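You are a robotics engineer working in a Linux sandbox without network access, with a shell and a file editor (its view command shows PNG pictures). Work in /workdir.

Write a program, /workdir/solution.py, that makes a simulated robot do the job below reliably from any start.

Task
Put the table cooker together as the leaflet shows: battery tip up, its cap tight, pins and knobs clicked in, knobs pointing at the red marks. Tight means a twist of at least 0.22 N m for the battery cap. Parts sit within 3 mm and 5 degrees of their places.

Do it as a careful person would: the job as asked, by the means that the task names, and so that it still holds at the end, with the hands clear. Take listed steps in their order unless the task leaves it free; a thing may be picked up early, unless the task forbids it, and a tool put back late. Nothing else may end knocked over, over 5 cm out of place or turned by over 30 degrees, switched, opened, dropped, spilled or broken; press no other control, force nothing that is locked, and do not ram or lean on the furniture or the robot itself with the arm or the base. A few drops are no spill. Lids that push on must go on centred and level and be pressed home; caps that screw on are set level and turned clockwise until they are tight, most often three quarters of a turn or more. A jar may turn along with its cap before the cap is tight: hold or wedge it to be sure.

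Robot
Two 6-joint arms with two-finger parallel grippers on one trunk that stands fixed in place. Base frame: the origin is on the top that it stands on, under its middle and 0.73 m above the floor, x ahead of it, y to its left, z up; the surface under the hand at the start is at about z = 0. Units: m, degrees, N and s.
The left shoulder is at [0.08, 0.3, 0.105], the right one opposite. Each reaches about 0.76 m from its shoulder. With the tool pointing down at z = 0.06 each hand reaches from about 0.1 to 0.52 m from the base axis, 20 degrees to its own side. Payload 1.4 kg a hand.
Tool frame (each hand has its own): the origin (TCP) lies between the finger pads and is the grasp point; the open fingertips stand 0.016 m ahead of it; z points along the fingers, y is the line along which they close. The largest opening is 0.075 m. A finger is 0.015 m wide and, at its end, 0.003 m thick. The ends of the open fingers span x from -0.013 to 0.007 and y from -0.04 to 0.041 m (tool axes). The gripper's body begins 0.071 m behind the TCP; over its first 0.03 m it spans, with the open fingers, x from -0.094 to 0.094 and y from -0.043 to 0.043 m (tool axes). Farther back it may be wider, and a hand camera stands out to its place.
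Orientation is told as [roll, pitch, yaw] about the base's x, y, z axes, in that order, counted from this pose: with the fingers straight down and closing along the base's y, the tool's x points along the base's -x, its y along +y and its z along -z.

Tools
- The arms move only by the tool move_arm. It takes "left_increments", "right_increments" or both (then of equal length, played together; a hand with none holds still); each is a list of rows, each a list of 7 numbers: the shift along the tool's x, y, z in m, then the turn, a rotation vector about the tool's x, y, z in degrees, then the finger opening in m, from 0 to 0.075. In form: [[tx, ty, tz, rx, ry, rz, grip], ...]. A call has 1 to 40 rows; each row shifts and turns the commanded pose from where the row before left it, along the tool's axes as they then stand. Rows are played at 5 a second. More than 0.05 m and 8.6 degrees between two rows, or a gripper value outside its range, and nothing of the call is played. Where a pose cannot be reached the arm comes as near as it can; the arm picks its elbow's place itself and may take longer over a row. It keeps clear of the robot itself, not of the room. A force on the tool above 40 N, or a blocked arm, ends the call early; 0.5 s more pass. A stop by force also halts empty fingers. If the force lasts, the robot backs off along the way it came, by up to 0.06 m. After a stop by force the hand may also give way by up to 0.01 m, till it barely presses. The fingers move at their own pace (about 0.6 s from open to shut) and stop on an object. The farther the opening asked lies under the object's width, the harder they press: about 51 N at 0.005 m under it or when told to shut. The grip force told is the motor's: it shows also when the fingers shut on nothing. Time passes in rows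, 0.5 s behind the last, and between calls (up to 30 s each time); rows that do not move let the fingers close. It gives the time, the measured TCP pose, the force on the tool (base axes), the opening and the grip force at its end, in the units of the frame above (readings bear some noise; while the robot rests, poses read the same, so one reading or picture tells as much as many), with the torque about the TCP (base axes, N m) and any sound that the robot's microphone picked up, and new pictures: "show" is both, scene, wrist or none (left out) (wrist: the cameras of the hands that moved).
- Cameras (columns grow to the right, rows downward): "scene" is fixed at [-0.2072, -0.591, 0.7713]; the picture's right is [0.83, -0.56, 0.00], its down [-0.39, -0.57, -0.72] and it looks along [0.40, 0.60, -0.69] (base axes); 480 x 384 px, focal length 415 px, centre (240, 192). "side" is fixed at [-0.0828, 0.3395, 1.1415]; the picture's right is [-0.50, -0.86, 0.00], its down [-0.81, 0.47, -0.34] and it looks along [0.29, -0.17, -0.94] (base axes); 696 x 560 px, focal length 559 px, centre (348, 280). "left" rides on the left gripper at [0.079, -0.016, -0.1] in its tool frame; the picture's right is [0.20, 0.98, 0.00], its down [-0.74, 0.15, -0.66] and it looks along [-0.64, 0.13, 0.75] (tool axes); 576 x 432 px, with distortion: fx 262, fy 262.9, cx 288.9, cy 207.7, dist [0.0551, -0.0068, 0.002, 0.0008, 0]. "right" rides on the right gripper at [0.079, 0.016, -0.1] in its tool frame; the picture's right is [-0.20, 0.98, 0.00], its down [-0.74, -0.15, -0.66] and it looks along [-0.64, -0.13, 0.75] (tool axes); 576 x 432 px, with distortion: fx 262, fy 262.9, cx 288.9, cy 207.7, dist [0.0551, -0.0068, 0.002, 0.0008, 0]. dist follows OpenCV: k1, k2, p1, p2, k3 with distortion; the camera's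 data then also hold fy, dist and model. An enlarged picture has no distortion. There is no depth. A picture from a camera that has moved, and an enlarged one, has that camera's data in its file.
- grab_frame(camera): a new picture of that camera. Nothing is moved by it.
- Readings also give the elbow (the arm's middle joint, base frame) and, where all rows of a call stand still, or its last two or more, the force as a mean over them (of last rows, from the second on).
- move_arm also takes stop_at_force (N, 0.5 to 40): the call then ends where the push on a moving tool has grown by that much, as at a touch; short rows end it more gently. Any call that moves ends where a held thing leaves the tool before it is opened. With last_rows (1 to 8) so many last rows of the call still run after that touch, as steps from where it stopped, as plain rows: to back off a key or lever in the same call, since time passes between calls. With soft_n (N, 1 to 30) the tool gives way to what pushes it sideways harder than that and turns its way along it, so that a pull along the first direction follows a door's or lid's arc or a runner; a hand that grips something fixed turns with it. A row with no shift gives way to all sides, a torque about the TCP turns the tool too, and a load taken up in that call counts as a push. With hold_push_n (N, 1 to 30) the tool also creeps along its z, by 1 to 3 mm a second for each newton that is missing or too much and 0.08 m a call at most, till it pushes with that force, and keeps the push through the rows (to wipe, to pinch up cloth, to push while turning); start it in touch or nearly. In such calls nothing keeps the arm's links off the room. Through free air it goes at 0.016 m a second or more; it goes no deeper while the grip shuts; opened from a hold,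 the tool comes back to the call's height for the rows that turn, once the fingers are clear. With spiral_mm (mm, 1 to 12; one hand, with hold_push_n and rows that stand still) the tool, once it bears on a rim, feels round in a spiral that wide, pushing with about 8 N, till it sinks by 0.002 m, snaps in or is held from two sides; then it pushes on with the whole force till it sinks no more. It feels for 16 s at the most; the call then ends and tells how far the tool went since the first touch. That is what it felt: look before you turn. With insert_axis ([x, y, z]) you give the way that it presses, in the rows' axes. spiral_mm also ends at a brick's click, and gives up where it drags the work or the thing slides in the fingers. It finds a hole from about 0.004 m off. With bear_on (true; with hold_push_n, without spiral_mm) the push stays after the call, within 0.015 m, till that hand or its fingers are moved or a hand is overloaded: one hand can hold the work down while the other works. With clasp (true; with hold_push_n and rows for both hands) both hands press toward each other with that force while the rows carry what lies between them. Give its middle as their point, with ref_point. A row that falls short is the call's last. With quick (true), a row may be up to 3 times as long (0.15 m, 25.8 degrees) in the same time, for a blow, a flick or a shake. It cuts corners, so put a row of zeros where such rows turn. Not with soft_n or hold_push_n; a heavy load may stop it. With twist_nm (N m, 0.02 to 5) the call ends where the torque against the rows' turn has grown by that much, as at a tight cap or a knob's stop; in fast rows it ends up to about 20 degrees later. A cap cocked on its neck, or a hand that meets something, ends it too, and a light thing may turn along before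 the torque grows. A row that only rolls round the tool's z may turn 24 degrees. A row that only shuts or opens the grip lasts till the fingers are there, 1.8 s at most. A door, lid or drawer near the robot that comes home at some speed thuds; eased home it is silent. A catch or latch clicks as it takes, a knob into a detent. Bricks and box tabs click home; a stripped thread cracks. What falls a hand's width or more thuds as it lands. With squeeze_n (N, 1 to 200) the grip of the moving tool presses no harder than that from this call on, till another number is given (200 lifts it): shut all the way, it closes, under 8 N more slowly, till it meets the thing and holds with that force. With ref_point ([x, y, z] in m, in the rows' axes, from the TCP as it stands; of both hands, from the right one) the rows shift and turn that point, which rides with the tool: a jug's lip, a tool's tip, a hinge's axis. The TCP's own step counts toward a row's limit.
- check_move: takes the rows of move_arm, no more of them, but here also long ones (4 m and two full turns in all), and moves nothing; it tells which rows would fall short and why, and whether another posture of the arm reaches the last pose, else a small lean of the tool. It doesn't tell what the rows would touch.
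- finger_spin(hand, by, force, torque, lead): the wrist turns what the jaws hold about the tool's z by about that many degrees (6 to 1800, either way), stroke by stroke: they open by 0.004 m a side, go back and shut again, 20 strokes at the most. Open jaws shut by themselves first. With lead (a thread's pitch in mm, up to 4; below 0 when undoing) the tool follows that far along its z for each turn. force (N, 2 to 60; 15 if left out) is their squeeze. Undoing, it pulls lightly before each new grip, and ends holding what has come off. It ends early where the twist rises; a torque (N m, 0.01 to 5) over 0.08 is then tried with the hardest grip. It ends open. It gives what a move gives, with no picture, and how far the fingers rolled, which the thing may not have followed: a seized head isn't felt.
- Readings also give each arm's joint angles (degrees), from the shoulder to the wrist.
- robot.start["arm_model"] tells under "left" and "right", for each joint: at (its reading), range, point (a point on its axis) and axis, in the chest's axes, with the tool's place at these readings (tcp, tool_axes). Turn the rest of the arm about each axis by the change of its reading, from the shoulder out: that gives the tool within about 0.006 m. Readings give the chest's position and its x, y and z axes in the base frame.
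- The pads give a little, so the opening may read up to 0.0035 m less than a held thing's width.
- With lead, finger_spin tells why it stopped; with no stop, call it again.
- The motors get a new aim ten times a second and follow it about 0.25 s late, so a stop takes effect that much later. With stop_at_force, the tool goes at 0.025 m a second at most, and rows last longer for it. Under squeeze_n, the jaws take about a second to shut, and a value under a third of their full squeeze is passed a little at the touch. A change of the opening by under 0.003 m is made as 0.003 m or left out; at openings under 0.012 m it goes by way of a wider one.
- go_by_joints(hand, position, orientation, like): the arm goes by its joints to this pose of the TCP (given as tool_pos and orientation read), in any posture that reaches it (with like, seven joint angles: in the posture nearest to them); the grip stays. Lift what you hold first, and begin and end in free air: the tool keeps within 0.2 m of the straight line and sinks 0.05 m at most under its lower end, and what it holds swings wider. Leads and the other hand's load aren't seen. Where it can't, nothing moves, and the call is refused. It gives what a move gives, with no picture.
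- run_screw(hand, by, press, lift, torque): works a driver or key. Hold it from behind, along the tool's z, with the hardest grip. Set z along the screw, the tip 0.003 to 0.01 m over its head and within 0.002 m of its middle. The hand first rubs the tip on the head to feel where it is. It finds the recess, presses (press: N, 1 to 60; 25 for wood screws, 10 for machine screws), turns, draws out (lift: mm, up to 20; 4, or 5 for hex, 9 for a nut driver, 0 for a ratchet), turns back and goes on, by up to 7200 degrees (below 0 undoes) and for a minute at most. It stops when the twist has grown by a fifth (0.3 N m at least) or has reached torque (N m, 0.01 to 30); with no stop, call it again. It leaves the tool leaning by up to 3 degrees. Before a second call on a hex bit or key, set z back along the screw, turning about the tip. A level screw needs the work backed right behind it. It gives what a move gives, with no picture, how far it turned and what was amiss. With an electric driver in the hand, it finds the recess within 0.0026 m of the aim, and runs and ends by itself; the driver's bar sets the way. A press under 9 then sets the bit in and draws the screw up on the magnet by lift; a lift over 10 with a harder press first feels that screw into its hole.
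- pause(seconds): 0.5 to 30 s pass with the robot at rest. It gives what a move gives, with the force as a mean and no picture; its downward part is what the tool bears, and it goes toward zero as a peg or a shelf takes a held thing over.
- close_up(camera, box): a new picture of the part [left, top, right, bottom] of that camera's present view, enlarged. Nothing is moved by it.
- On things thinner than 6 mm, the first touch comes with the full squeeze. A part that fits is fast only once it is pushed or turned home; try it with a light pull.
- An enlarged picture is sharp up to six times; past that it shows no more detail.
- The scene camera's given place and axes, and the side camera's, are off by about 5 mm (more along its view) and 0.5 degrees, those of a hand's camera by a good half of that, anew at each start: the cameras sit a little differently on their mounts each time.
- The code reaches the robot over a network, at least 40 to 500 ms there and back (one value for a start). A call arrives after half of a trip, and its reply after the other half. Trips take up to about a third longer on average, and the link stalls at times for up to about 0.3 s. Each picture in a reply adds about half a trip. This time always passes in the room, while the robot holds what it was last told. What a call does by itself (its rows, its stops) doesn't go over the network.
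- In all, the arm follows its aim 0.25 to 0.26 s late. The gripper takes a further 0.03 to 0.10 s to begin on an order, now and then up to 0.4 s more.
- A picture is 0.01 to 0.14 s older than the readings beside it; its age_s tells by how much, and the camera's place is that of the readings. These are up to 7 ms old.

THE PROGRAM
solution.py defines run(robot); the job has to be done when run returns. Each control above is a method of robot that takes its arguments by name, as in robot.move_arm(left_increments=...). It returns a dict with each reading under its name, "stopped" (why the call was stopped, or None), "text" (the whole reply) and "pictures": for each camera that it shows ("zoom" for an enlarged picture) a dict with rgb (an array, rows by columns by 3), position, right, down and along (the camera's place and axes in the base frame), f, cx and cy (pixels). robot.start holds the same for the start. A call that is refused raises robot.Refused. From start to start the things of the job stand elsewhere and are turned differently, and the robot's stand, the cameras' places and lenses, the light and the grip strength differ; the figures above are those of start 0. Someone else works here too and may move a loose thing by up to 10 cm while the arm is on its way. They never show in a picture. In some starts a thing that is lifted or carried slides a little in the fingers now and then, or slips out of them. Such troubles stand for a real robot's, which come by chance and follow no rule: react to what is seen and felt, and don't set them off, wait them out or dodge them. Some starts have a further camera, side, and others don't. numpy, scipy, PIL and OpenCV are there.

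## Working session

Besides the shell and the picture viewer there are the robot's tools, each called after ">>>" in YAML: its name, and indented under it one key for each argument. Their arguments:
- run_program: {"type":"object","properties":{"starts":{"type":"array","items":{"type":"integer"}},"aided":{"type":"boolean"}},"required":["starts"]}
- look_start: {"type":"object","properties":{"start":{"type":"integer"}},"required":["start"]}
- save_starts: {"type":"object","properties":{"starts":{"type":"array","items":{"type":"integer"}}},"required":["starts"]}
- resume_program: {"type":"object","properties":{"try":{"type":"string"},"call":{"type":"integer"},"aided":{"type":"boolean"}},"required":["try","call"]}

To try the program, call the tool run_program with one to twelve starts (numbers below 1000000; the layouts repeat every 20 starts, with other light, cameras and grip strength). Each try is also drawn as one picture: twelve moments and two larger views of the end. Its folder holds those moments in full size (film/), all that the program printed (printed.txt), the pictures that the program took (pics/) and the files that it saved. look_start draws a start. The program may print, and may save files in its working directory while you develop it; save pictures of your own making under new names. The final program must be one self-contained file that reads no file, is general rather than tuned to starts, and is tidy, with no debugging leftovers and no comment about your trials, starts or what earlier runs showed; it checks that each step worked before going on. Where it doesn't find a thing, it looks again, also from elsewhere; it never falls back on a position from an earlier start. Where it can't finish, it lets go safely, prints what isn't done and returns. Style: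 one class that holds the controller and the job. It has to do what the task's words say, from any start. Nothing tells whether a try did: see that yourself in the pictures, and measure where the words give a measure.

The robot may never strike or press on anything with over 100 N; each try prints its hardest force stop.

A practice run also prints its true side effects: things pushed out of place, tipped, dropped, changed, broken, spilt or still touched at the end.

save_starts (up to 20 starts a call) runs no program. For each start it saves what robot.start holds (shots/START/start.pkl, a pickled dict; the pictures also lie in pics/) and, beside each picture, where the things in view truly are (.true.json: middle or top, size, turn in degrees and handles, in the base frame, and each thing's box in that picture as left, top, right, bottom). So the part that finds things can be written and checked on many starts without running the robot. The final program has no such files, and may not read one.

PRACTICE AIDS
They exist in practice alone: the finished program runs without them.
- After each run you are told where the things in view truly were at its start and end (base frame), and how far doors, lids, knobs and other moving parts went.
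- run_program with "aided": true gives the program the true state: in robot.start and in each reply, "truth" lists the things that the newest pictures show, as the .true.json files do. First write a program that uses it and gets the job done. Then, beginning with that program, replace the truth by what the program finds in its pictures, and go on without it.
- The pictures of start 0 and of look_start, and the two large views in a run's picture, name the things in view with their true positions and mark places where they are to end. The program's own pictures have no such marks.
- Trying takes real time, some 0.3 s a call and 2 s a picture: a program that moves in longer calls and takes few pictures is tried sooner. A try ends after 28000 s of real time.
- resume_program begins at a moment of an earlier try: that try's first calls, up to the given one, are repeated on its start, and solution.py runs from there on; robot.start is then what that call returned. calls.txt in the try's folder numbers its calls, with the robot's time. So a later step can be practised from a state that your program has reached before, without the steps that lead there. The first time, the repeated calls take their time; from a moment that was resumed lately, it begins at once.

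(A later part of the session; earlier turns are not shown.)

```bash
cd /workdir/dev; cat src/6_class.py; cat ed.py
```

```text
# ---------------------------------------------------------------- the room

CELLS = grid((-.14, .86), (-.6, .92), 5 * MM)
POLE = np.vstack([beads((0, 0, 10), (0, 0, 60), 58), beads((-25, 0, 100), (-160, 0, 640), 34)])
BASE_PLATES = [block(box((22, 98), (y - 103, y + 103), (0, 8)), 'dark') for y in (300, -300)]
PARK = np.radians([15, -30, 95, 80, 0, 0])
DETOUR = 2.5
RECOGNISED = .52
JOINT_WEIGHT = np.array([1, 1, 1, .6, .5, .4])


WALLS = [block(box((0, 2e3), (-3e3, 1e3), (0, 2e3))), block(box((-2e3, 1e3), (0, 2e3), (0, 2e3)))]
TABLE_DEPTH, LEAFLET_WIDTH = .8, .42


def leaflet_shape(foot, ys):
    """A leaflet and its stand, from the x of its foot and the y of its sides."""
    return block([(foot / MM + x, y / MM, z) for y in ys for x, z in ((0, 0), (149, 257), (160, 257), (170, 0))])


def find_corner(blue, seen):
    """The corner between the front and the left wall, from where the table's hue ends."""
    steps = [(np.roll(blue, -1, k) - np.roll(blue, 1, k)) * np.roll(seen, -1, k) * np.roll(seen, 1, k) for k in (0, 1)]
    places, found = np.arange(.55, .9, MM), []
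    for R in turn(2, np.arange(-6, 6, .25) * DEG):
        along = np.moveaxis(CELLS @ R[:3, :3], -1, 0)
        lines = [cv2.GaussianBlur(np.histogram(a, places, weights=np.tanh(step / .08))[0], (1, 0), 1, sigmaY=3).ravel()
                 for a, step in zip(along, steps)]
        found.append((np.max(lines, 1), R @ shift(*places[np.argmax(lines, 1)])))
    strengths, corner = max(found, key=lambda f: f[0].sum())
    return corner if strengths.min() > 3 else None


def find_leaflets(paper, corner, cooker):
    """The leaflet behind the cooker, and whatever hides the front wall's foot at the table's far end."""
    cells, width = grid((-.3, -.05), (-1.4, 0), 5 * MM), round(LEAFLET_WIDTH / (5 * MM))
    paper = on_chart(paper, apply(corner, cells.reshape(-1, 3))).reshape(cells.shape[:2]).astype(np.float32)
    kernel = np.zeros((11, width + 12), np.float32)
    kernel[:3, 6:-6], kernel[3:, 6:-6], kernel[3:, :6], kernel[3:, -6:] = -1, 3 / 8, -3 / 8, -3 / 8
    match = cv2.filter2D(paper - .5, -1, kernel, anchor=(6, 3), borderType=cv2.BORDER_CONSTANT)
    behind = abs(cells[..., 1] + LEAFLET_WIDTH / 2 - (inv(corner) @ cooker)[1, 3]) < .15
    row, column = np.unravel_index((match * behind).argmax(), match.shape)
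    foot, side = cells[row, column, :2] - 2.5 * MM
    far = cells[0, np.argmax(np.cumsum(paper[min(row + 2, len(paper) - 1):, :column + 1].mean(0) - .75)), 1]
    return [leaflet_shape(foot, (side, side + LEAFLET_WIDTH)), leaflet_shape(foot, (-2, far))]


def on_chart(values, points):
    """The values of the cells under the points."""
    index = ((points - CELLS[0, 0])[:, :2] / (5 * MM)).round().astype(int)
    return values[tuple(np.clip(index, 0, np.array(values.shape) - 1).T)]


def without(things, others):
    return [thing for thing in things if not any(thing is other for other in others)]


def read_joints(reply, side):
    R = Rotation.from_euler('xyz', reply[side + '_orientation'], degrees=True).as_matrix()
    return inverse(SHOULDER[side], pose(R, reply[side + '_tool_pos']) @ DOWN)[0]


def interpolate(start, end, stride, angle):
    """Postures from start to end, so close that hand and wrist move by stride and turn by angle."""
    *_, wrist, tool = links(np.eye(4), np.linspace(start, end, 9))
    steps = offset(tool[:-1], tool[1:])
    count = 8 * max(norm(steps[:, :3], axis=1).max() / stride, norm(steps[:, 3:], axis=1).max() / angle,
                    norm(np.diff(wrist[:, :3, 3], axis=0), axis=1).max() / stride)
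    return np.linspace(start, end, int(count) + 2)


class CookerJob:
    """The controller of both arms and the job that it does."""

    def __init__(self, robot):
        self.robot, self.reply = robot, robot.start
        self.random = np.random.default_rng(1)
        self.arms = [self.new_arm(side) for side in SHOULDER]
        self.left, self.right = self.arms
        self.cooker, self.rack = [Record(name=kind, kind=kind, T=None, seen=[], done=True) for kind in ('cooker', 'rack')]
        self.parts = [Record(name=kind, kind=kind, seat=shift(x * MM, y * MM, z * MM) @ turn(2, angle * DEG), T=None,
                             last=None, merit=0, done=False, setbacks=[])
                      for kind, x, y, z, angle in STEPS]
        self.wide_views, self.examined, self.snapped, self.cap_turns, self.cap_tight = [], [], False, 0, False
        self.room = Record(T=shift(.6, .54), solids=WALLS + [leaflet_shape(-.21, (-2, 0))], screens=[])
        self.chart, self.clutter, self.headroom, self.daring = np.zeros(CELLS.shape), None, .115, 0

    def new_arm(self, side):
        reading, picture = read_joints(self.reply, side), self.reply['pictures'][side]
        mount = inv(forward(SHOULDER[side], reading)) @ told_pose(picture)
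        return Record(side=side, home=reading, reading=reading, aim=reading, zero=np.zeros(6), sag=np.zeros(6), grip=OPEN,
                      told_root=SHOULDER[side], root=SHOULDER[side], told_mount=mount, mount=mount,
                      lens=make_view(picture, mount), wood=None,
                      park=PARK * [1 if side == 'left' else -1, 1, 1, 1, 1, 1],
                      part=None, hold=None, anchor=None, grasp=None, barred=[], cooker_sights=[], finger_sights=[])

    # ------------------------------------------------------------ readings and pictures

    def call(self, control, **arguments):
        try:
            reply = getattr(self.robot, control)(**arguments)
        except self.robot.Refused as refusal:
            raise RuntimeError(f'{control} was refused: {refusal}') from None
        if 'left_tool_pos' in reply:
            self.reply = reply
            for arm in self.arms:
                arm.reading = read_joints(reply, arm.side)
        self.snapped |= any(sound in str(reply.get('heard')) for sound in ('snap', 'click'))
        return reply

    def joints(self, arm):
        return arm.reading + arm.zero

    def tool(self, arm):
        return forward(arm.root, self.joints(arm))

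    def opening(self, arm):
        return self.reply[arm.side + '_opening']

    def other(self, arm):
        return self.right if arm is self.left else self.left

    def picture(self, arm, points=None):
        """A view from the hand's camera, enlarged round the points if there are any."""
        if points is None:
            picture = self.call('grab_frame', camera=arm.side)['pictures'][arm.side]
        else:
            size = arm.lens.size
            pixels = np.clip(project(arm.lens, apply(inv(self.tool(arm) @ arm.mount), points)), 0, size)
            half = size * np.clip((np.ptp(pixels, axis=0) / size).max() / 2, 1 / 12, .5)
            middle = np.clip((pixels.min(0) + pixels.max(0)) / 2, half, size - half)
            frame = np.r_[middle - half, middle + half].round().astype(int).tolist()
            picture = self.call('close_up', camera=arm.side, box=frame)['pictures']['zoom']
        arm.reading = inverse(arm.told_root, told_pose(picture) @ inv(arm.told_mount))[0]
        view = make_view(picture, self.tool(arm) @ arm.mount, arm.wood)
        view.arm, view.reading = arm, arm.reading
        return view

    # ------------------------------------------------------------ what is in the way

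    def things(self, skip=()):
        """All that is known to stand on the table or to sit on the cooker."""
        placed = [thing for thing in (self.cooker, self.rack, *self.parts) if thing.T is not None]
        return without(placed, [*skip, *(arm.part for arm in self.arms)])

    def scenery(self, arm, skip=()):
        """Solids and poses of the things, the hand and what it holds."""
        tool = self.tool(arm)
        found = [(SHAPES[thing.kind], thing.T) for thing in self.things(skip)]
        found.append((finger_shapes(self.opening(arm)) + [PALM], tool))
        if arm.part and without([arm.part], skip):
            found.append((SHAPES[arm.part.kind], tool @ arm.hold))
        return found

    def arm_balls(self, arm, q=None):
        frames = links(arm.root, self.joints(arm) if q is None else q)
        return np.concatenate([place_balls(T, balls) for T, balls in zip(frames, LINK_BALLS)], -2)

    def robot_balls(self, arm):
        """The pole and the other arm."""
        other = self.other(arm)
        fingers = place_balls(self.tool(other), np.array([[-.015, 0, -.02, .06]]))
        return np.vstack([POLE, np.vstack([self.arm_balls(other), fingers]) + [0, 0, 0, .02]])

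    def gaps(self, arm, q, opening, load=None, skip=()):
        """For postures and each ball of links, fingers, hand and load: its gap to anything, and its height."""
        frames = links(arm.root, q)
        hand = hand_balls(opening) if load is None else np.vstack([hand_balls(opening), load])
        balls = np.concatenate([place_balls(T, B) for T, B in zip(frames, LINK_BALLS[:-1] + [hand])][:0:-1], 1)
        flat = balls.reshape(-1, 4)
        gap = np.minimum(self.room_at(flat[:, :3], skip) - flat[:, 3], ball_gap(flat, self.robot_balls(arm)))
        gap = gap.reshape(len(q), -1)
        gap[:, -1] = np.minimum(gap[:, -1], own_gap(links(arm.root, q - arm.zero)) + 3 * MM)
        for barred in arm.barred:
            gap[:, -1] = np.minimum(gap[:, -1], .15 * (norm((q - barred) * JOINT_WEIGHT, axis=1) - .2))
        return gap, (balls[..., 2] - balls[..., 3])[:, :-len(LINK_BALLS[1])]

    def clearance(self, arm, q, opening, load=None, skip=()):
        """For each posture, the least gap to anything and the least height over the table."""
        return [values.min(1) for values in self.gaps(arm, q, opening, load, skip)]

    def room_at(self, points, skip=()):
        """How far points are from the room and from all that stands on the table."""
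        gap = np.minimum(distance(self.room.solids, apply(inv(self.room.T), points)), distance(BASE_PLATES, points))
        for thing in self.things(skip):
            span = corners(SHAPES[thing.kind], thing.T)
            away = box_distance(span.min(0), span.max(0), points)
            near = away < np.minimum(gap, .08)
            if near.any():
                away[near] = distance(SHAPES[thing.kind], apply(inv(thing.T), points[near]))
            gap = np.minimum(gap, away)
        if self.clutter is not None:
            gap = np.minimum(gap, np.hypot(on_chart(self.clutter, points), np.maximum(points[:, 2] - .07, 0)))
        return gap

    def load(self, arm):
        return place_balls(arm.hold, SKINS[arm.part.kind]) if arm.part else None

    # ------------------------------------------------------------ moving

    def rows(self, arm, aims):
        """The increments that take the commanded pose through joint postures."""
        poses = forward(arm.told_root, np.vstack([arm.aim, aims]))
        steps = offset(poses[:-1], poses[1:])
        return np.c_[steps[:, :3], steps[:, 3:] / DEG, np.full(len(steps), arm.grip)].tolist()

    def play(self, arm, aims, **options):
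        """Command a row of joint postures; tells whether they all ran."""
        aims = np.clip(aims, JOINT_MIN, JOINT_MAX)
        for first in range(0, len(aims), 40):
            batch = aims[first:first + 40]
            reply = self.call('move_arm', **{arm.side + '_increments': self.rows(arm, batch)}, **options)
            fell_short = 'out of reach' in reply['text']
            arm.aim = arm.reading if reply['stopped'] or fell_short else batch[-1]
            if fell_short:
                self.realign(arm)
            if reply['stopped'] or fell_short and abs(arm.reading - batch[-1]).max() > 5 * DEG:
                return False
        return True

    def in_reach(self, arm, aims):
        """Ask whether the arm would follow postures; the first that it would not is barred from now on."""
        aims = np.array(aims)[np.unique(np.linspace(0, len(aims) - 1, 40).round().astype(int))]
        text = self.call('check_move', **{arm.side + '_increments': self.rows(arm, aims)})['text']
        short = re.search(r'short: row (\d+)', text)
        if short:
            arm.barred.append(aims[int(short[1]) - 1] + arm.zero)
        return not short

    def realign(self, arm):
        """Give the commanded pose anew as a whole, since increments let it drift."""
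        T = forward(arm.told_root, arm.aim)
        angles = Rotation.from_matrix((T @ inv(DOWN))[:3, :3]).as_euler('xyz', degrees=True)
        with suppress(RuntimeError):
            self.call('go_by_joints', hand=arm.side, position=T[:3, 3].tolist(), orientation=angles.tolist(),
                      like=self.reply[arm.side + '_joint angles'])

    def move(self, arm, aims, **options):
        if not self.play(arm, aims, **options):
            raise RuntimeError(f'the {arm.side} arm was held up: {self.reply["stopped"] or "out of reach"}')

    def paced(self, arm, postures):
        """Aims along straight joint paths through true postures, slowing at each."""
        aims = [arm.aim]
        for q in postures:
            end = q - arm.zero + arm.sag
            count = int(1.3 * len(interpolate(aims[-1], end, .04, 7.5 * DEG))) + 1
            pace = np.minimum(np.minimum(np.arange(count) + 1, count - np.arange(count)), max(count / 5, 1))
            aims += list(aims[-1] + (end - aims[-1]) * (np.cumsum(pace) / pace.sum())[:, None])
        return aims[1:]

    def route(self, arm, goal):
        """Postures on a free way to the goal, the shortest through a lazily checked road map; None if there is none."""
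        start, opening, load = self.joints(arm), max(self.opening(arm), arm.grip), self.load(arm)
        ends = np.array([start, goal])
        end_gaps, end_heights = self.clearance(arm, ends, opening, load)
        end_points = forward(arm.root, ends)[:, :3, 3]

        def free(q):
            gap, height = self.clearance(arm, q, opening, load)
            away = norm((forward(arm.root, q)[:, None, :3, 3] - end_points)[..., :2], axis=2)
            return ((gap > np.minimum((end_gaps - 2 * MM - .2 * abs(end_gaps) + .2 * away).min(1), .018))
                    & (height > np.minimum((end_heights - 2 * MM + .6 * away).min(1), self.headroom)))

        nodes, checked = ends, {}
        for scatter in (0, .2, .35, .6, .9, .9):
            if scatter:
                mix = self.random.choice([0, 1, .3, .5, .7], (70, 1))
                fresh = start + mix * (goal - start) + scatter * self.random.normal(size=(70, 6))
                fresh[:, 1:4] += (PARK - fresh)[:, 1:4] * self.random.uniform(0, scatter, (70, 1))
                fresh = np.clip(fresh, JOINT_MIN + 3 * DEG, JOINT_MAX - 3 * DEG)
                nodes = np.vstack([nodes, fresh[self.well_posed(arm, fresh) & free(fresh)]])
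            lengths = norm((nodes[:, None] - nodes) * JOINT_WEIGHT, axis=2) + .15
            for _ in range(120):
                for edge in [edge for edge, ok in checked.items() if not ok]:
                    lengths[edge] = lengths[edge[::-1]] = 0
                before, path = dijkstra(lengths, indices=1, return_predecessors=True)[1], [0]
                if before[0] < 0:
                    break
                while path[-1] != 1:
                    path.append(before[path[-1]])
                for edge in zip(path, path[1:]):
                    if edge not in checked:
                        q = interpolate(*nodes[list(edge)], .012, 6 * DEG)
                        checked[edge] = self.well_posed(arm, q).all() and free(q[::4]).all() and free(q).all()
                    if not checked[edge]:
                        break
                else:
                    return nodes[path[1:]]
        return None

    def lead(self, arm, force):
        """How far the joints must be led for the hand or its load to push straight down."""
        return force * push_lead(arm.root, self.joints(arm), arm.hold[:3, 3] if arm.part else np.zeros(3))

    def aims_for(self, arm, tools, slack, force=0.):
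        """Aims through tool poses, each joint led by a multiple of its dead band that slack gives for the postures."""
        q, room = self.postures(arm, tools)
        if room.min() < -3 * DEG:
            raise RuntimeError(f'the {arm.side} arm does not reach that far')
        aims = q - arm.zero + arm.sag + slack(q) * dead_band(q[-1]) + self.lead(arm, force)
        return np.vstack([interpolate(arm.aim, aims[0], .03, 7 * DEG)[1:-1], aims])

    def sweep(self, arm, tools, force=0., **options):
        """Go smoothly through tool poses, with each joint led ahead of its friction; tells whether all rows ran."""
        def ahead(q):
            pace = np.gradient(q, axis=0)
            return np.tanh(4 * pace / (abs(pace).max(0) + .02 * DEG))
        return self.play(arm, self.aims_for(arm, tools, ahead, force), **options)

    def jiggle(self, arm, tools, sizes, force=0.):
        """Go through tool poses with a slight shake that frees the joints."""
        self.move(arm, self.aims_for(arm, tools, lambda q: shake(sizes), force), quick=True)

    def ease(self, arm, target, speed=.02, rows=11, force=0.):
        """Go straight to a tool pose with a shake that dies away over so many rows."""
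        start = forward(arm.root, arm.aim + arm.zero - arm.sag)
        way = offset(start, target)
        count = int(max(norm(way[:3]) / (.2 * speed), norm(way[3:]) / (2 * DEG))) + 1
        tools = nudge(start, way * np.minimum(np.arange(1, count + rows + 2) / count, 1)[:, None])
        self.jiggle(arm, tools, np.r_[np.full(count, 2.5), np.linspace(2.5, 1.1, rows), 0], force)

    def settle(self, arm, target, tolerance, tries=3):
        """Bring the tool, or the part in it, to rest within a tolerance, learning how the joints sag."""
        goal, point = inverse(arm.root, target)[0], arm.hold if arm.part else np.eye(4)
        for _ in range(tries):
            self.ease(arm, target, speed=.04)
            error = offset(self.tool(arm) @ point, target @ point)
            miss = ((target - self.tool(arm)) @ point)[:3, 3]
            arm.sag = np.clip(arm.sag + .6 * (goal - self.joints(arm)), -DEG, DEG)
            if max(norm(miss * [1, 1, .4]), .04 * norm(error[3:])) < tolerance:
                break
        return error

    def set_grip(self, arm, opening):
        arm.grip = opening
        self.move(arm, [arm.aim])

    def well_posed(self, arm, q):
        """Which postures the arm will really take when it is told their tool poses."""
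        again, room = inverse(arm.root, forward(arm.root, q))
        return (room > -4 * DEG) & (abs(again - q).max(-1) < 1e-4)

    def travel(self, arm, goal, rest=2, beyond=()):
        """Go to a posture with the other arm out of the way; tells whether it and the poses beyond are in reach."""
        self.park(self.other(arm))
        self.realign(arm)
        return self.make_way(arm, goal, rest, [inverse(arm.root, T)[0] - arm.zero for T in beyond])

    def make_way(self, arm, goal, rest=0, beyond=()):
        for _ in range(4):
            postures = self.route(arm, goal)
            if postures is None:
                break
            aims = self.paced(arm, postures)
            if self.in_reach(arm, [*aims, *beyond]):
                self.move(arm, aims + aims[-1:] * rest)
                return True
            if norm((arm.barred[-1] - goal) * JOINT_WEIGHT) < .25:
                break
        return False

    def parked(self, arm):
        return abs(self.joints(arm) - arm.park).max() < 6 * DEG

    def park(self, arm):
        if not (self.parked(arm) or self.make_way(arm, arm.park)):
            raise RuntimeError(f'the {arm.side} arm cannot draw back')

    def postures(self, arm, tools):
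        """True joint angles for tool poses, and the room left at the joint limits."""
        q, room = inverse(arm.root, tools)
        return q, np.minimum(room + 3 * DEG, np.minimum(q - arm.zero - JOINT_MIN, JOINT_MAX - q + arm.zero).min(-1))

def sub(name,old,new,count=1):
    import glob
    f=glob.glob(f'/workdir/dev/src/{name}*.py')[0];s=open(f).read();assert s.count(old)>=1,(name,old);assert count!=1 or s.count(old)==1,('many',old)
    open(f,'w').write(s.replace(old,new))
def between(name,start,end,new):
    import glob
    f=glob.glob(f'/workdir/dev/src/{name}*.py')[0];s=open(f).read();a=s.index(start);b=s.index(end,a+1) if end else len(s)
    open(f,'w').write(s[:a]+new+s[b:])
```

```bash
cd /workdir/dev; cat src/9b_handle.py
```

```text
    # ------------------------------------------------------------ measuring at close range

    def zoom(self, arm, kind, T, margin):
        """An enlarged view of a thing and its surroundings."""
        around = margin * np.vstack([np.eye(3), -np.eye(3)])
        return self.picture(arm, (apply(T, SKINS[kind][:, :3])[:, None] + around).reshape(-1, 3))

    def sight_part(self, arm, part, T, reach):
        """Where a loose part that should be near T is; None if it is not there."""
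        doubt = None
        if part.kind == 'pot rest' and T[2, 2] > .99:
            # A standing rest shows only its edge, so its distance is taken from what it stands in.
            T, doubt = self.sight_seat(arm, part.T, part.kind), spread(.4, 2)
        elif part.kind == 'pot rest' and abs(T[2, 1]) < .9999:
            doubt = spread(6, 5, pose(p=middle_of(part.kind)))
        view = self.zoom(arm, part.kind, T, reach)
        found = self.match(view, part.kind, look_alikes(part.kind, T), reach, self.scenery(arm, [part]), doubt)
        return found.T if found.score > RECOGNISED else None

    def sight_load(self, arm):
        """Measure how the part sits in the fingers, where it may have swung or slid."""
        kind, pads = arm.part.kind, shift(z=.012)
        view = self.zoom(arm, kind, self.tool(arm) @ arm.hold, .014)
        tool, hand = self.tool(arm), self.scenery(arm, [arm.part])[-1:]
        doubt = (spread(.5, (3, 6, 1.5), inv(arm.anchor) @ pads)
                 + spread((0, 0, 1.2), 0, pose((tool @ arm.anchor)[:3, :3].T)))
        found = self.match(view, kind, [tool @ arm.anchor], .008, hand, doubt)
        if found.score < .75:
            drop, roll, pitch = np.array(list(product(range(0, 19, 3), (-8, 0, 8), range(-24, 25, 8)))).T
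            slips = raised(tool, -drop * MM) @ pads @ turn(0, roll * DEG) @ turn(1, pitch * DEG) @ inv(pads)
            again = self.match(view, kind, slips @ arm.anchor, .003, hand, doubt)
            found = again if again.merit > found.merit + .045 else found
        if found.score < RECOGNISED:
            raise RuntimeError(f'the {kind} is not in the hand as it should be')
        if apart(kind, tool @ arm.anchor, found.T, 2 * MM, 4 * DEG):
            arm.anchor = inv(tool) @ found.T
            found = fit(view, SHAPES[kind], found.T, found.T, doubt, hand, (2, 1.5, 1.3))
        arm.hold = inv(tool) @ found.T

    def sight_seat(self, arm, seat, kind):
        """Where a seat is, as this camera sees the cooker or the rack and what is already on it."""
        def together(things):
            return [s for thing in things for s in moved(SHAPES[thing.kind], inv(base.T) @ thing.T)]

        if kind == 'pot rest' and seat[2, 3] < .03:
            base = self.rack
            built = hosts = [base] + [part for part in self.things() if part.kind == kind and part.T[2, 2] > .99
                                      and norm((part.T - base.T)[:3, 3]) < 2 * RACK_PITCH]
        else:
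            # Pan, guard, rests and cap have play, so the last word goes to what holds the part.
            base = self.cooker
            built = [base] + [part for part in self.parts if part.done]
            hosts = [thing for thing in built
                     if (thing.kind == 'wind guard' if kind == 'pot rest' else thing.kind not in LOOSE + ('cap',))]
        view = self.zoom(arm, kind, seat, max(.075 - np.ptp(SKINS[kind][:, 0]) / 2, .015))
        solids, scenery, frame = together(built), self.scenery(arm, built), inv(base.T) @ seat
        starts = [T for _, T in slide(view, solids, base.T, .07 * view.f[0], scenery, count=2)] + [base.T, *base.seen]
        rough = max((fit(view, solids, T, base.T, spread((5, 5, 2), (.35, .35, 1), frame), scenery, (7, 5, 3, 2, 1.3))
                     for T in starts), key=lambda f: f.score, default=None)
        if not rough or rough.score < .35:
            raise RuntimeError(f'the seat of the {kind} is not to be seen')
        base.seen = [rough.T]
        scenery.append((together(without(built, hosts)), rough.T))
        doubt = spread((1, 1, .4), (.15, .15, .7), frame)
        return fit(view, together(hosts), rough.T, rough.T, doubt, scenery, (4, 3, 2, 1.3, 1)).T @ frame

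    # ------------------------------------------------------------ picking up

    def hover(self, move, tools):
        """Bring the open fingers over the first of some tool poses, all of which must be in reach."""
        arm, arm.grip = move.arm, move.grasp.opening
        if not self.travel(arm, inverse(arm.root, raised(tools[0], move.source.rise))[0], 4, tools):
            raise RuntimeError(f'the {arm.side} arm cannot get to the {move.source.part.name}')

    def approach(self, move):
        """Bring the open fingers round a part; gives its pose as it is seen from there, or None if things have moved."""
        arm, part, rise = move.arm, move.source.part, move.source.rise
        tool = inv(part.T) @ move.take @ move.grasp.T
        self.hover(move, [part.T @ tool])
        seen = self.sight_part(arm, part, part.T, .022)
        if self.has_moved(part, part.T, seen) or self.hemmed_in(move, laid_down(part.kind, seen), tool):
            return None
        self.settle(arm, raised(seen @ tool, .65 * rise), 2 * MM, 2)
        if norm(self.settle(arm, raised(seen @ tool, 2 * MM), 2.5 * MM, 2)[:3]) > 5 * MM:
            raise RuntimeError(f'the fingers do not get round the {part.name}')
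        earlier, seen = seen, self.sight_part(arm, part, seen, .008)
        if self.has_moved(part, earlier, seen):
            self.withdraw(arm, rise)
            return None
        self.settle(arm, seen @ tool, .8 * MM, 3)
        return seen

    def hemmed_in(self, move, seen, tool):
        """Measure the loose parts beside the fingers' way from the same place; tells whether they block it."""
        def gap(other):
            return (distance(SHAPES[other.kind], apply(inv(other.T), balls[:, :3])) - balls[:, 3]).min()

        arm, part = move.arm, move.source.part
        balls = np.vstack(place_balls(raised(seen @ tool, np.linspace(0, move.source.rise, 9)), hand_balls(arm.grip)))
        near = [other for other in self.things([part]) if other.kind in LOOKS and not other.done and gap(other) < .012]
        for other in near:
            found = self.sight_part(arm, other, other.T, .018)
            other.T = other.T if found is None else laid_down(other.kind, found)
        blocked = any(gap(other) < -self.daring - MM for other in near)
        part.T = seen if blocked else part.T
        return blocked

    def has_moved(self, part, expected, seen):
        """Whether a part is gone from where it was expected, which is then noted."""
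        if seen is not None and not apart(part.kind, expected, seen, .014, 8 * DEG):
            return False
        part.last, part.T, part.done = expected, None if seen is None else laid_down(part.kind, seen), False
        return True

    def close_on(self, arm, grasp):
        """Shut the fingers, and make sure that they have met the part."""
        self.set_grip(arm, 0)
        if not -4 * MM < self.opening(arm) - grasp.width < 2 * MM:
            raise RuntimeError('the fingers have missed the part')

    def pick(self, move):
        """Take a part as planned; tells whether it was there."""
        arm, part, grasp = move.arm, move.source.part, move.grasp
        seen = self.approach(move)
        if seen is None:
            return False
        hold = inv(self.tool(arm)) @ seen @ inv(part.T) @ move.take
        self.close_on(arm, grasp)
        arm.part, arm.grasp = part, grasp
        arm.hold = arm.anchor = shift(y=-(hold @ grasp.T)[1, 3]) @ hold
        self.withdraw(arm, move.source.rise)
        self.sight_load(arm)
        return True

    def withdraw(self, arm, rise):
        """Lift the held part straight up, or draw the open fingers off it."""
        tool = self.tool(arm)
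        self.ease(arm, shift(z=rise) @ tool if arm.part else raised(tool, rise), speed=.04, rows=3)

    # ------------------------------------------------------------ putting down and putting in

    def put(self, move):
        """Bring the held part to its planned place and let go of it there."""
        arm, part = move.arm, move.arm.part
        move = self.carry(move)
        if move.target.role == 'stage':
            self.set_down(arm, move.put)
        else:
            self.insert(arm, move.put)
        part.T, part.done = move.put, part.kind in PINS + KNOBS and move.final
        self.let_go(arm)
        self.withdraw(arm, move.target.rise)
        if move.target.role == 'seat' and not part.done:
            part.done = self.check_seat(arm, part) and move.final

    def carry(self, move):
        """Bring the held part over its place, planning anew if it has slid or the way is barred; gives the move."""
        def has_slid():
            return apart(arm.part.kind, inv(move.grasp.T), arm.hold, 5 * MM, 6 * DEG)

        arm, arrived = move.arm, True
        for _ in range(5):
            if has_slid() or not arrived:
                move = self.plan_held(arm, move.final)
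            tool = move.put @ inv(arm.hold)
            arrived = self.travel(arm, inverse(arm.root, shift(z=move.target.rise) @ tool)[0], 4, [tool])
            if arrived:
                self.sight_load(arm)
                if not has_slid():
                    return move
        raise RuntimeError(f'the {arm.part.name} cannot be brought to its place')

    def height(self, arm, place):
        """How far the held part is above a place."""
        return (self.tool(arm) @ arm.hold - place)[2, 3]

    def lower(self, arm, place, height, **options):
        """Aim the held part at a height above a place; tells how high it stays."""
        self.ease(arm, shift(z=height) @ place @ inv(arm.hold), **options)
        return self.height(arm, place)

    def set_down(self, arm, place):
        """Lower the held part until the table bears it."""
        self.settle(arm, shift(z=.012) @ place @ inv(arm.hold), 1.5 * MM, 2)
        for height in np.arange(6, -20, -4) * MM:
            if self.lower(arm, place, height, rows=5) > height + 2.5 * MM:
                return

    def relax(self, arm):
        """Take the strain off the hand."""
        self.move(arm, interpolate(arm.aim, arm.reading + arm.sag, .01, 3 * DEG))

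    def let_go(self, arm):
        self.relax(arm)
        self.set_grip(arm, arm.grasp.release)
        arm.part = None

    def insert(self, arm, seat):
        """Line the held part up over its seat and ease it home."""
        kind = arm.part.kind
        engage, home, push = FITS[kind] * np.array([MM, MM, 1])
        seen, self.snapped = self.sight_seat(arm, seat, kind), False
        self.lower(arm, seen, engage + .018, speed=.05, rows=3)
        for attempt in range(4):
            self.settle(arm, shift(z=engage + 6 * MM) @ seen @ inv(arm.hold), 1.5 * MM, 2)
            self.sight_load(arm)
            seen = self.sight_seat(arm, seat, kind)
            self.settle(arm, shift(z=engage + 3 * MM) @ seen @ inv(arm.hold), .6 * MM)
            height = self.feed(arm, seen, engage, min(home, engage / 2))
            if height < home and (not push or self.press(arm, push + 5 * attempt)) or push and self.snapped:
                return
            if abs(height - engage) < 6 * MM:
                self.touch_up(arm, engage - height)
            self.lower(arm, seen, engage + 6 * MM, speed=.03, rows=1)
        raise RuntimeError(f'the {kind} does not go in')

    def touch_up(self, arm, rise):
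        """Slide the held part's estimate along the line of sight to the height that was felt."""
        ray = (arm.hold - arm.mount)[:3, 3]
        arm.hold = arm.anchor = pose(p=ray * rise / (self.tool(arm)[2, :3] @ ray)) @ arm.hold

    def feed(self, arm, seat, engage, sunk):
        """Ease the held part down, feeling round once where it is held up too high; tells how high it stays."""
        height, felt = self.lower(arm, seat, engage - 2 * MM, speed=.012, rows=7), arm.part.kind == 'cap'
        for _ in range(10):
            aim = max(height - (2 * MM if height > engage - 4 * MM else .015), -MM)
            before, height = height, self.lower(arm, seat, aim, speed=.015, rows=7, force=3)
            stalled = before - height < .8 * MM
            if height < min(sunk, 1.2 * MM) and arm.part.kind != 'cap' or stalled and (felt or height < sunk):
                break
            if stalled:
                height, felt = self.feel_round(arm, seat, height), True
        return height

    def feel_round(self, arm, seat, height):
        """Tap lightly along a widening spiral until the part sinks."""
        for turns in np.linspace(0, 1, 25) + [[0], [1], [2]]:
            path = (.8 + .8 * turns) * MM * np.array([np.cos(2 * np.pi * turns), np.sin(2 * np.pi * turns)])
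            self.jiggle(arm, shift(*path, height) @ seat @ inv(arm.hold), np.full(len(turns), 2.5), 2)
            if self.height(arm, seat) < height - 1.5 * MM:
                break
        return self.height(arm, seat)

    def press(self, arm, push):
        """Push the held part straight down, harder and harder; tells whether it has snapped in."""
        for force in np.arange(8, min(push, 33) + 1, 5):
            aim = arm.reading + arm.sag + self.lead(arm, force)
            if self.snapped or not self.play(arm, np.vstack([interpolate(arm.aim, aim, .008, 2.5 * DEG)[1:], aim])):
                break
        self.relax(arm)
        return self.snapped

    def sight_seated(self, arm, part):
        """Where a part that was put in is, as seen against its seat; None if it is not there."""
        seat = self.sight_seat(arm, part.T, part.kind)
        view, drift = self.zoom(arm, part.kind, seat, .012), seat @ inv(part.T)
        scenery = [(S, drift @ T) for S, T in self.scenery(arm, [part])[:-1]] + self.scenery(arm)[-1:]
        doubt = spread((.4, .4, 2) if part.kind == 'pot rest' else 2, 3)
        found = self.match(view, part.kind, [seat], .008, scenery, doubt)
        # One picture tells distance poorly, so a small error along the line of sight does not count.
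        expected, seen = [apply(T, middle_of(part.kind)) - view.T[:3, 3] for T in (seat, found.T)]
        back = expected / norm(expected) * np.clip(norm(expected) - norm(seen), -.008, .004)
        return inv(drift) @ pose(p=back) @ found.T if found.score > RECOGNISED else None

    def check_seat(self, arm, part):
        """Whether a part that was put in sits right, if need be by a look from elsewhere; if not, note where it is."""
        slack, found = 1.6 if part.kind in ('battery', 'cap') else 1, None
        for again in (False, True):
            with suppress(RuntimeError):
                found = self.sight_seated(again and self.look_at(apply(part.T, middle_of(part.kind))) or arm, part)
            if found is not None and not apart(part.kind, part.T, found, slack * 2.7 * MM, slack * 4 * DEG):
                part.T = upright(found, part.T[2, 3]) if part.kind in LOOSE else part.T
                return True
        part.last, part.T = part.T, found
        return False

    # ------------------------------------------------------------ screwing the cap down

    def tighten(self, move):
        """Screw the cap down; one that jams early or never takes is left loose, to be set on anew."""
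        arm, cap, rise = move.arm, move.source.part, move.source.rise
        self.hover(move, cap.T @ move.arc[[0, -1]])
        move.neck = self.sight_seat(arm, cap.T, cap.kind)
        self.settle(arm, raised(move.neck @ move.arc[0], .65 * rise), 2 * MM, 2)
        self.ease(arm, move.neck @ move.arc[0], speed=.04, rows=3)
        resisted = self.screw(move, move.arc, CAP_TWIST, CAP_TURNS)
        self.cap_tight = cap.done = resisted and self.cap_turns > .75
        if resisted and not self.cap_tight:
            self.screw(move, move.arc[::-1], 2 * CAP_TWIST, -.25)
        self.cap_turns = 0
        self.withdraw(arm, rise)

    def screw(self, move, arc, twist, goal):
        """Turn the cap about its neck, stroke by stroke, up to a count of turns; tells whether it held out before."""
        arm, cap, resisted = move.arm, move.source.part, 0
        while resisted < 2 and self.cap_turns / goal < 1:
            self.regrip(move, arc)
            start = self.tool(arm)
            if not self.sweep(arm, move.neck @ arc, 2, twist_nm=twist) and 'torque' not in str(self.reply['stopped']):
                raise RuntimeError('the hand was held up in turning the cap')
            turned = -yaw_of(self.tool(arm) @ inv(start))
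            resisted = resisted + 1 if self.reply['stopped'] and abs(turned) < 12 * DEG else 0
            self.cap_turns += turned / (2 * np.pi)
            cap.T = pose(cap.T[:3, :3], (self.cooker.T @ cap.seat)[:3, 3] - Z * CAP_PITCH * np.clip(self.cap_turns, 0, 2))
            self.relax(arm)
            self.set_grip(arm, move.grasp.opening)
        return resisted == 2

    def regrip(self, move, arc):
        """Take the open fingers back to the start of a stroke and shut them on the cap, centred on its neck."""
        arm, cap = move.arm, move.source.part
        place = norm(offset(self.tool(arm), move.neck @ arc)[:, 3:], axis=1).argmin()
        if place > 3:
            self.sweep(arm, move.neck @ arc[place::-3])
        for _ in range(3):
            self.settle(arm, move.neck @ arc[0], MM, 2)
            earlier, move.neck = move.neck, self.sight_seat(arm, cap.T, cap.kind)
            if norm((move.neck - earlier)[:2, 3]) < MM:
                break
        self.close_on(arm, move.grasp)

    # ------------------------------------------------------------ the job

    def recover(self):
        """After a mishap: note what was lost, get clear, and put down what is still held."""
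        for arm in self.arms:
            if arm.part and self.opening(arm) < max(arm.grasp.width - 4 * MM, .8 * MM):
                arm.part.last, arm.part.T, arm.part = self.tool(arm) @ arm.hold, None, None
            if not self.parked(arm):
                with suppress(RuntimeError):
                    self.relax(arm)
                    if not arm.part and not arm.grip:
                        self.set_grip(arm, min(self.opening(arm) + .012, OPEN))
                    self.withdraw(arm, .03)
            if arm.part:
                self.put(self.plan_held(arm, False))

    def over_cooker(self, point):
        return distance(SHAPES['cooker'], apply(inv(self.cooker.T), np.r_[point[:2], TOP * MM][None]))[0] < .02

    def search_cooker(self, part):
        """Look for a part that was lost over the cooker, where it was and on the cooker's top."""
        spot = np.r_[part.last[:2, 3], TOP * MM]
        if self.over_cooker(spot) and (arm := self.look_at(spot)):
            guesses = [part.last, *(shift(*spot) @ lying_poses(part.kind))]
            view = self.zoom(arm, part.kind, guesses[1], .05)
            found = self.match(view, part.kind, guesses, .045, self.scenery(arm), first_sight=True)
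            part.T = laid_down(part.kind, found.T) if found.merit > .6 else None

    def search_rest(self, part, point):
        """Look for a pot rest round a point, whether it stands in a slot or has fallen."""
        spot = shift(*point[:2], self.over_cooker(point) * TOP * MM + .018)
        if not (arm := self.look_at(spot[:3, 3])):
            return
        view, scenery = self.zoom(arm, part.kind, spot @ lying_poses(part.kind)[0], .06), self.scenery(arm)
        slots = [site.T for site in self.stages(part) if norm((site.T - spot)[:2, 3]) < .05]
        finds = [self.match(view, part.kind, guesses, reach, scenery, spread(25, 8), True)
                 for guesses, reach in ((spot @ leaning_poses(part.kind), .06), (slots, .014)) if len(guesses)]
        found = max(finds, key=lambda f: f.merit)
        if found.merit > .55:
            part.T = next((T for T in slots if not apart(part.kind, T, found.T, .017, 7 * DEG)),
                          laid_down(part.kind, found.T))

    def find_again(self, part):
        """Look for a part that is not where it was, first round its last place."""
        last = part.last[:3, 3] if part.last is not None else None
        for radius in (0, .07, .12):
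            if part.kind == 'pot rest' and last is not None:
                for T in turn(2, np.arange(0, 360, 45 if radius else 120) * DEG):
                    if part.T is None:
                        self.search_rest(part, last + radius * T[:3, 0])
            elif last is not None:
                self.search_cooker(part)
                self.search(np.exp(-norm((CELLS - last)[..., :2], axis=2) / (.06 + radius)) + 1e-3, [part])
            else:
                self.search(np.ones(CELLS.shape[:2]), [part])
            if part.T is not None:
                return
        raise LookupError(f'the {part.name} is nowhere to be seen')

    def advance(self, part):
        """Take a part one move nearer to its seat, or screw it down there."""
        if part.T is None:
            self.find_again(part)
        move = self.plan_turning(part) if part.done else self.plan(part)
        twin = move.source.part
        if twin.kind == part.kind:
            twin.T, part.T, move.source.part = part.T, twin.T, part
        try:
            if part.done:
                self.tighten(move)
            elif self.pick(move):
                self.put(move)
        except RuntimeError:
            move.source.part.setbacks[move.choice] += 2
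            raise

    def finished(self, part):
        return part.done and (part.kind != 'cap' or self.cap_tight)

    def fit_part(self, part):
        """Get one part to its seat, trying again where something goes amiss."""
        trouble = 'it does not sit right'
        if part.kind == 'pot rest':
            self.choose_seat(part)
        for _ in range(16):
            try:
                if any(arm.part for arm in self.arms):
                    self.recover()
                self.advance(part)
            except RuntimeError as mishap:
                trouble = mishap
                with suppress(RuntimeError):
                    self.recover()
            if self.finished(part):
                return
        raise RuntimeError(f'the {part.name} could not be fitted: {trouble}')

    def clear_hands(self):
        """Put down what is still held and draw both hands away."""
        for arm in self.arms:
            if arm.part:
                with suppress(RuntimeError):
                    self.recover()
            with suppress(RuntimeError):
                self.park(arm)

    def run(self):
        try:
            self.prepare()
            self.survey()
            for part in self.parts:
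                self.fit_part(part)
        except (RuntimeError, LookupError) as trouble:
            print(f'Stopped: {trouble}.')
        self.clear_hands()
        left_over = [part.name for part in self.parts if not self.finished(part)]
        print('Not done: ' + ', '.join(left_over) + '.' if left_over else 'The cooker is put together.')


def run(robot):
    CookerJob(robot).run()
```

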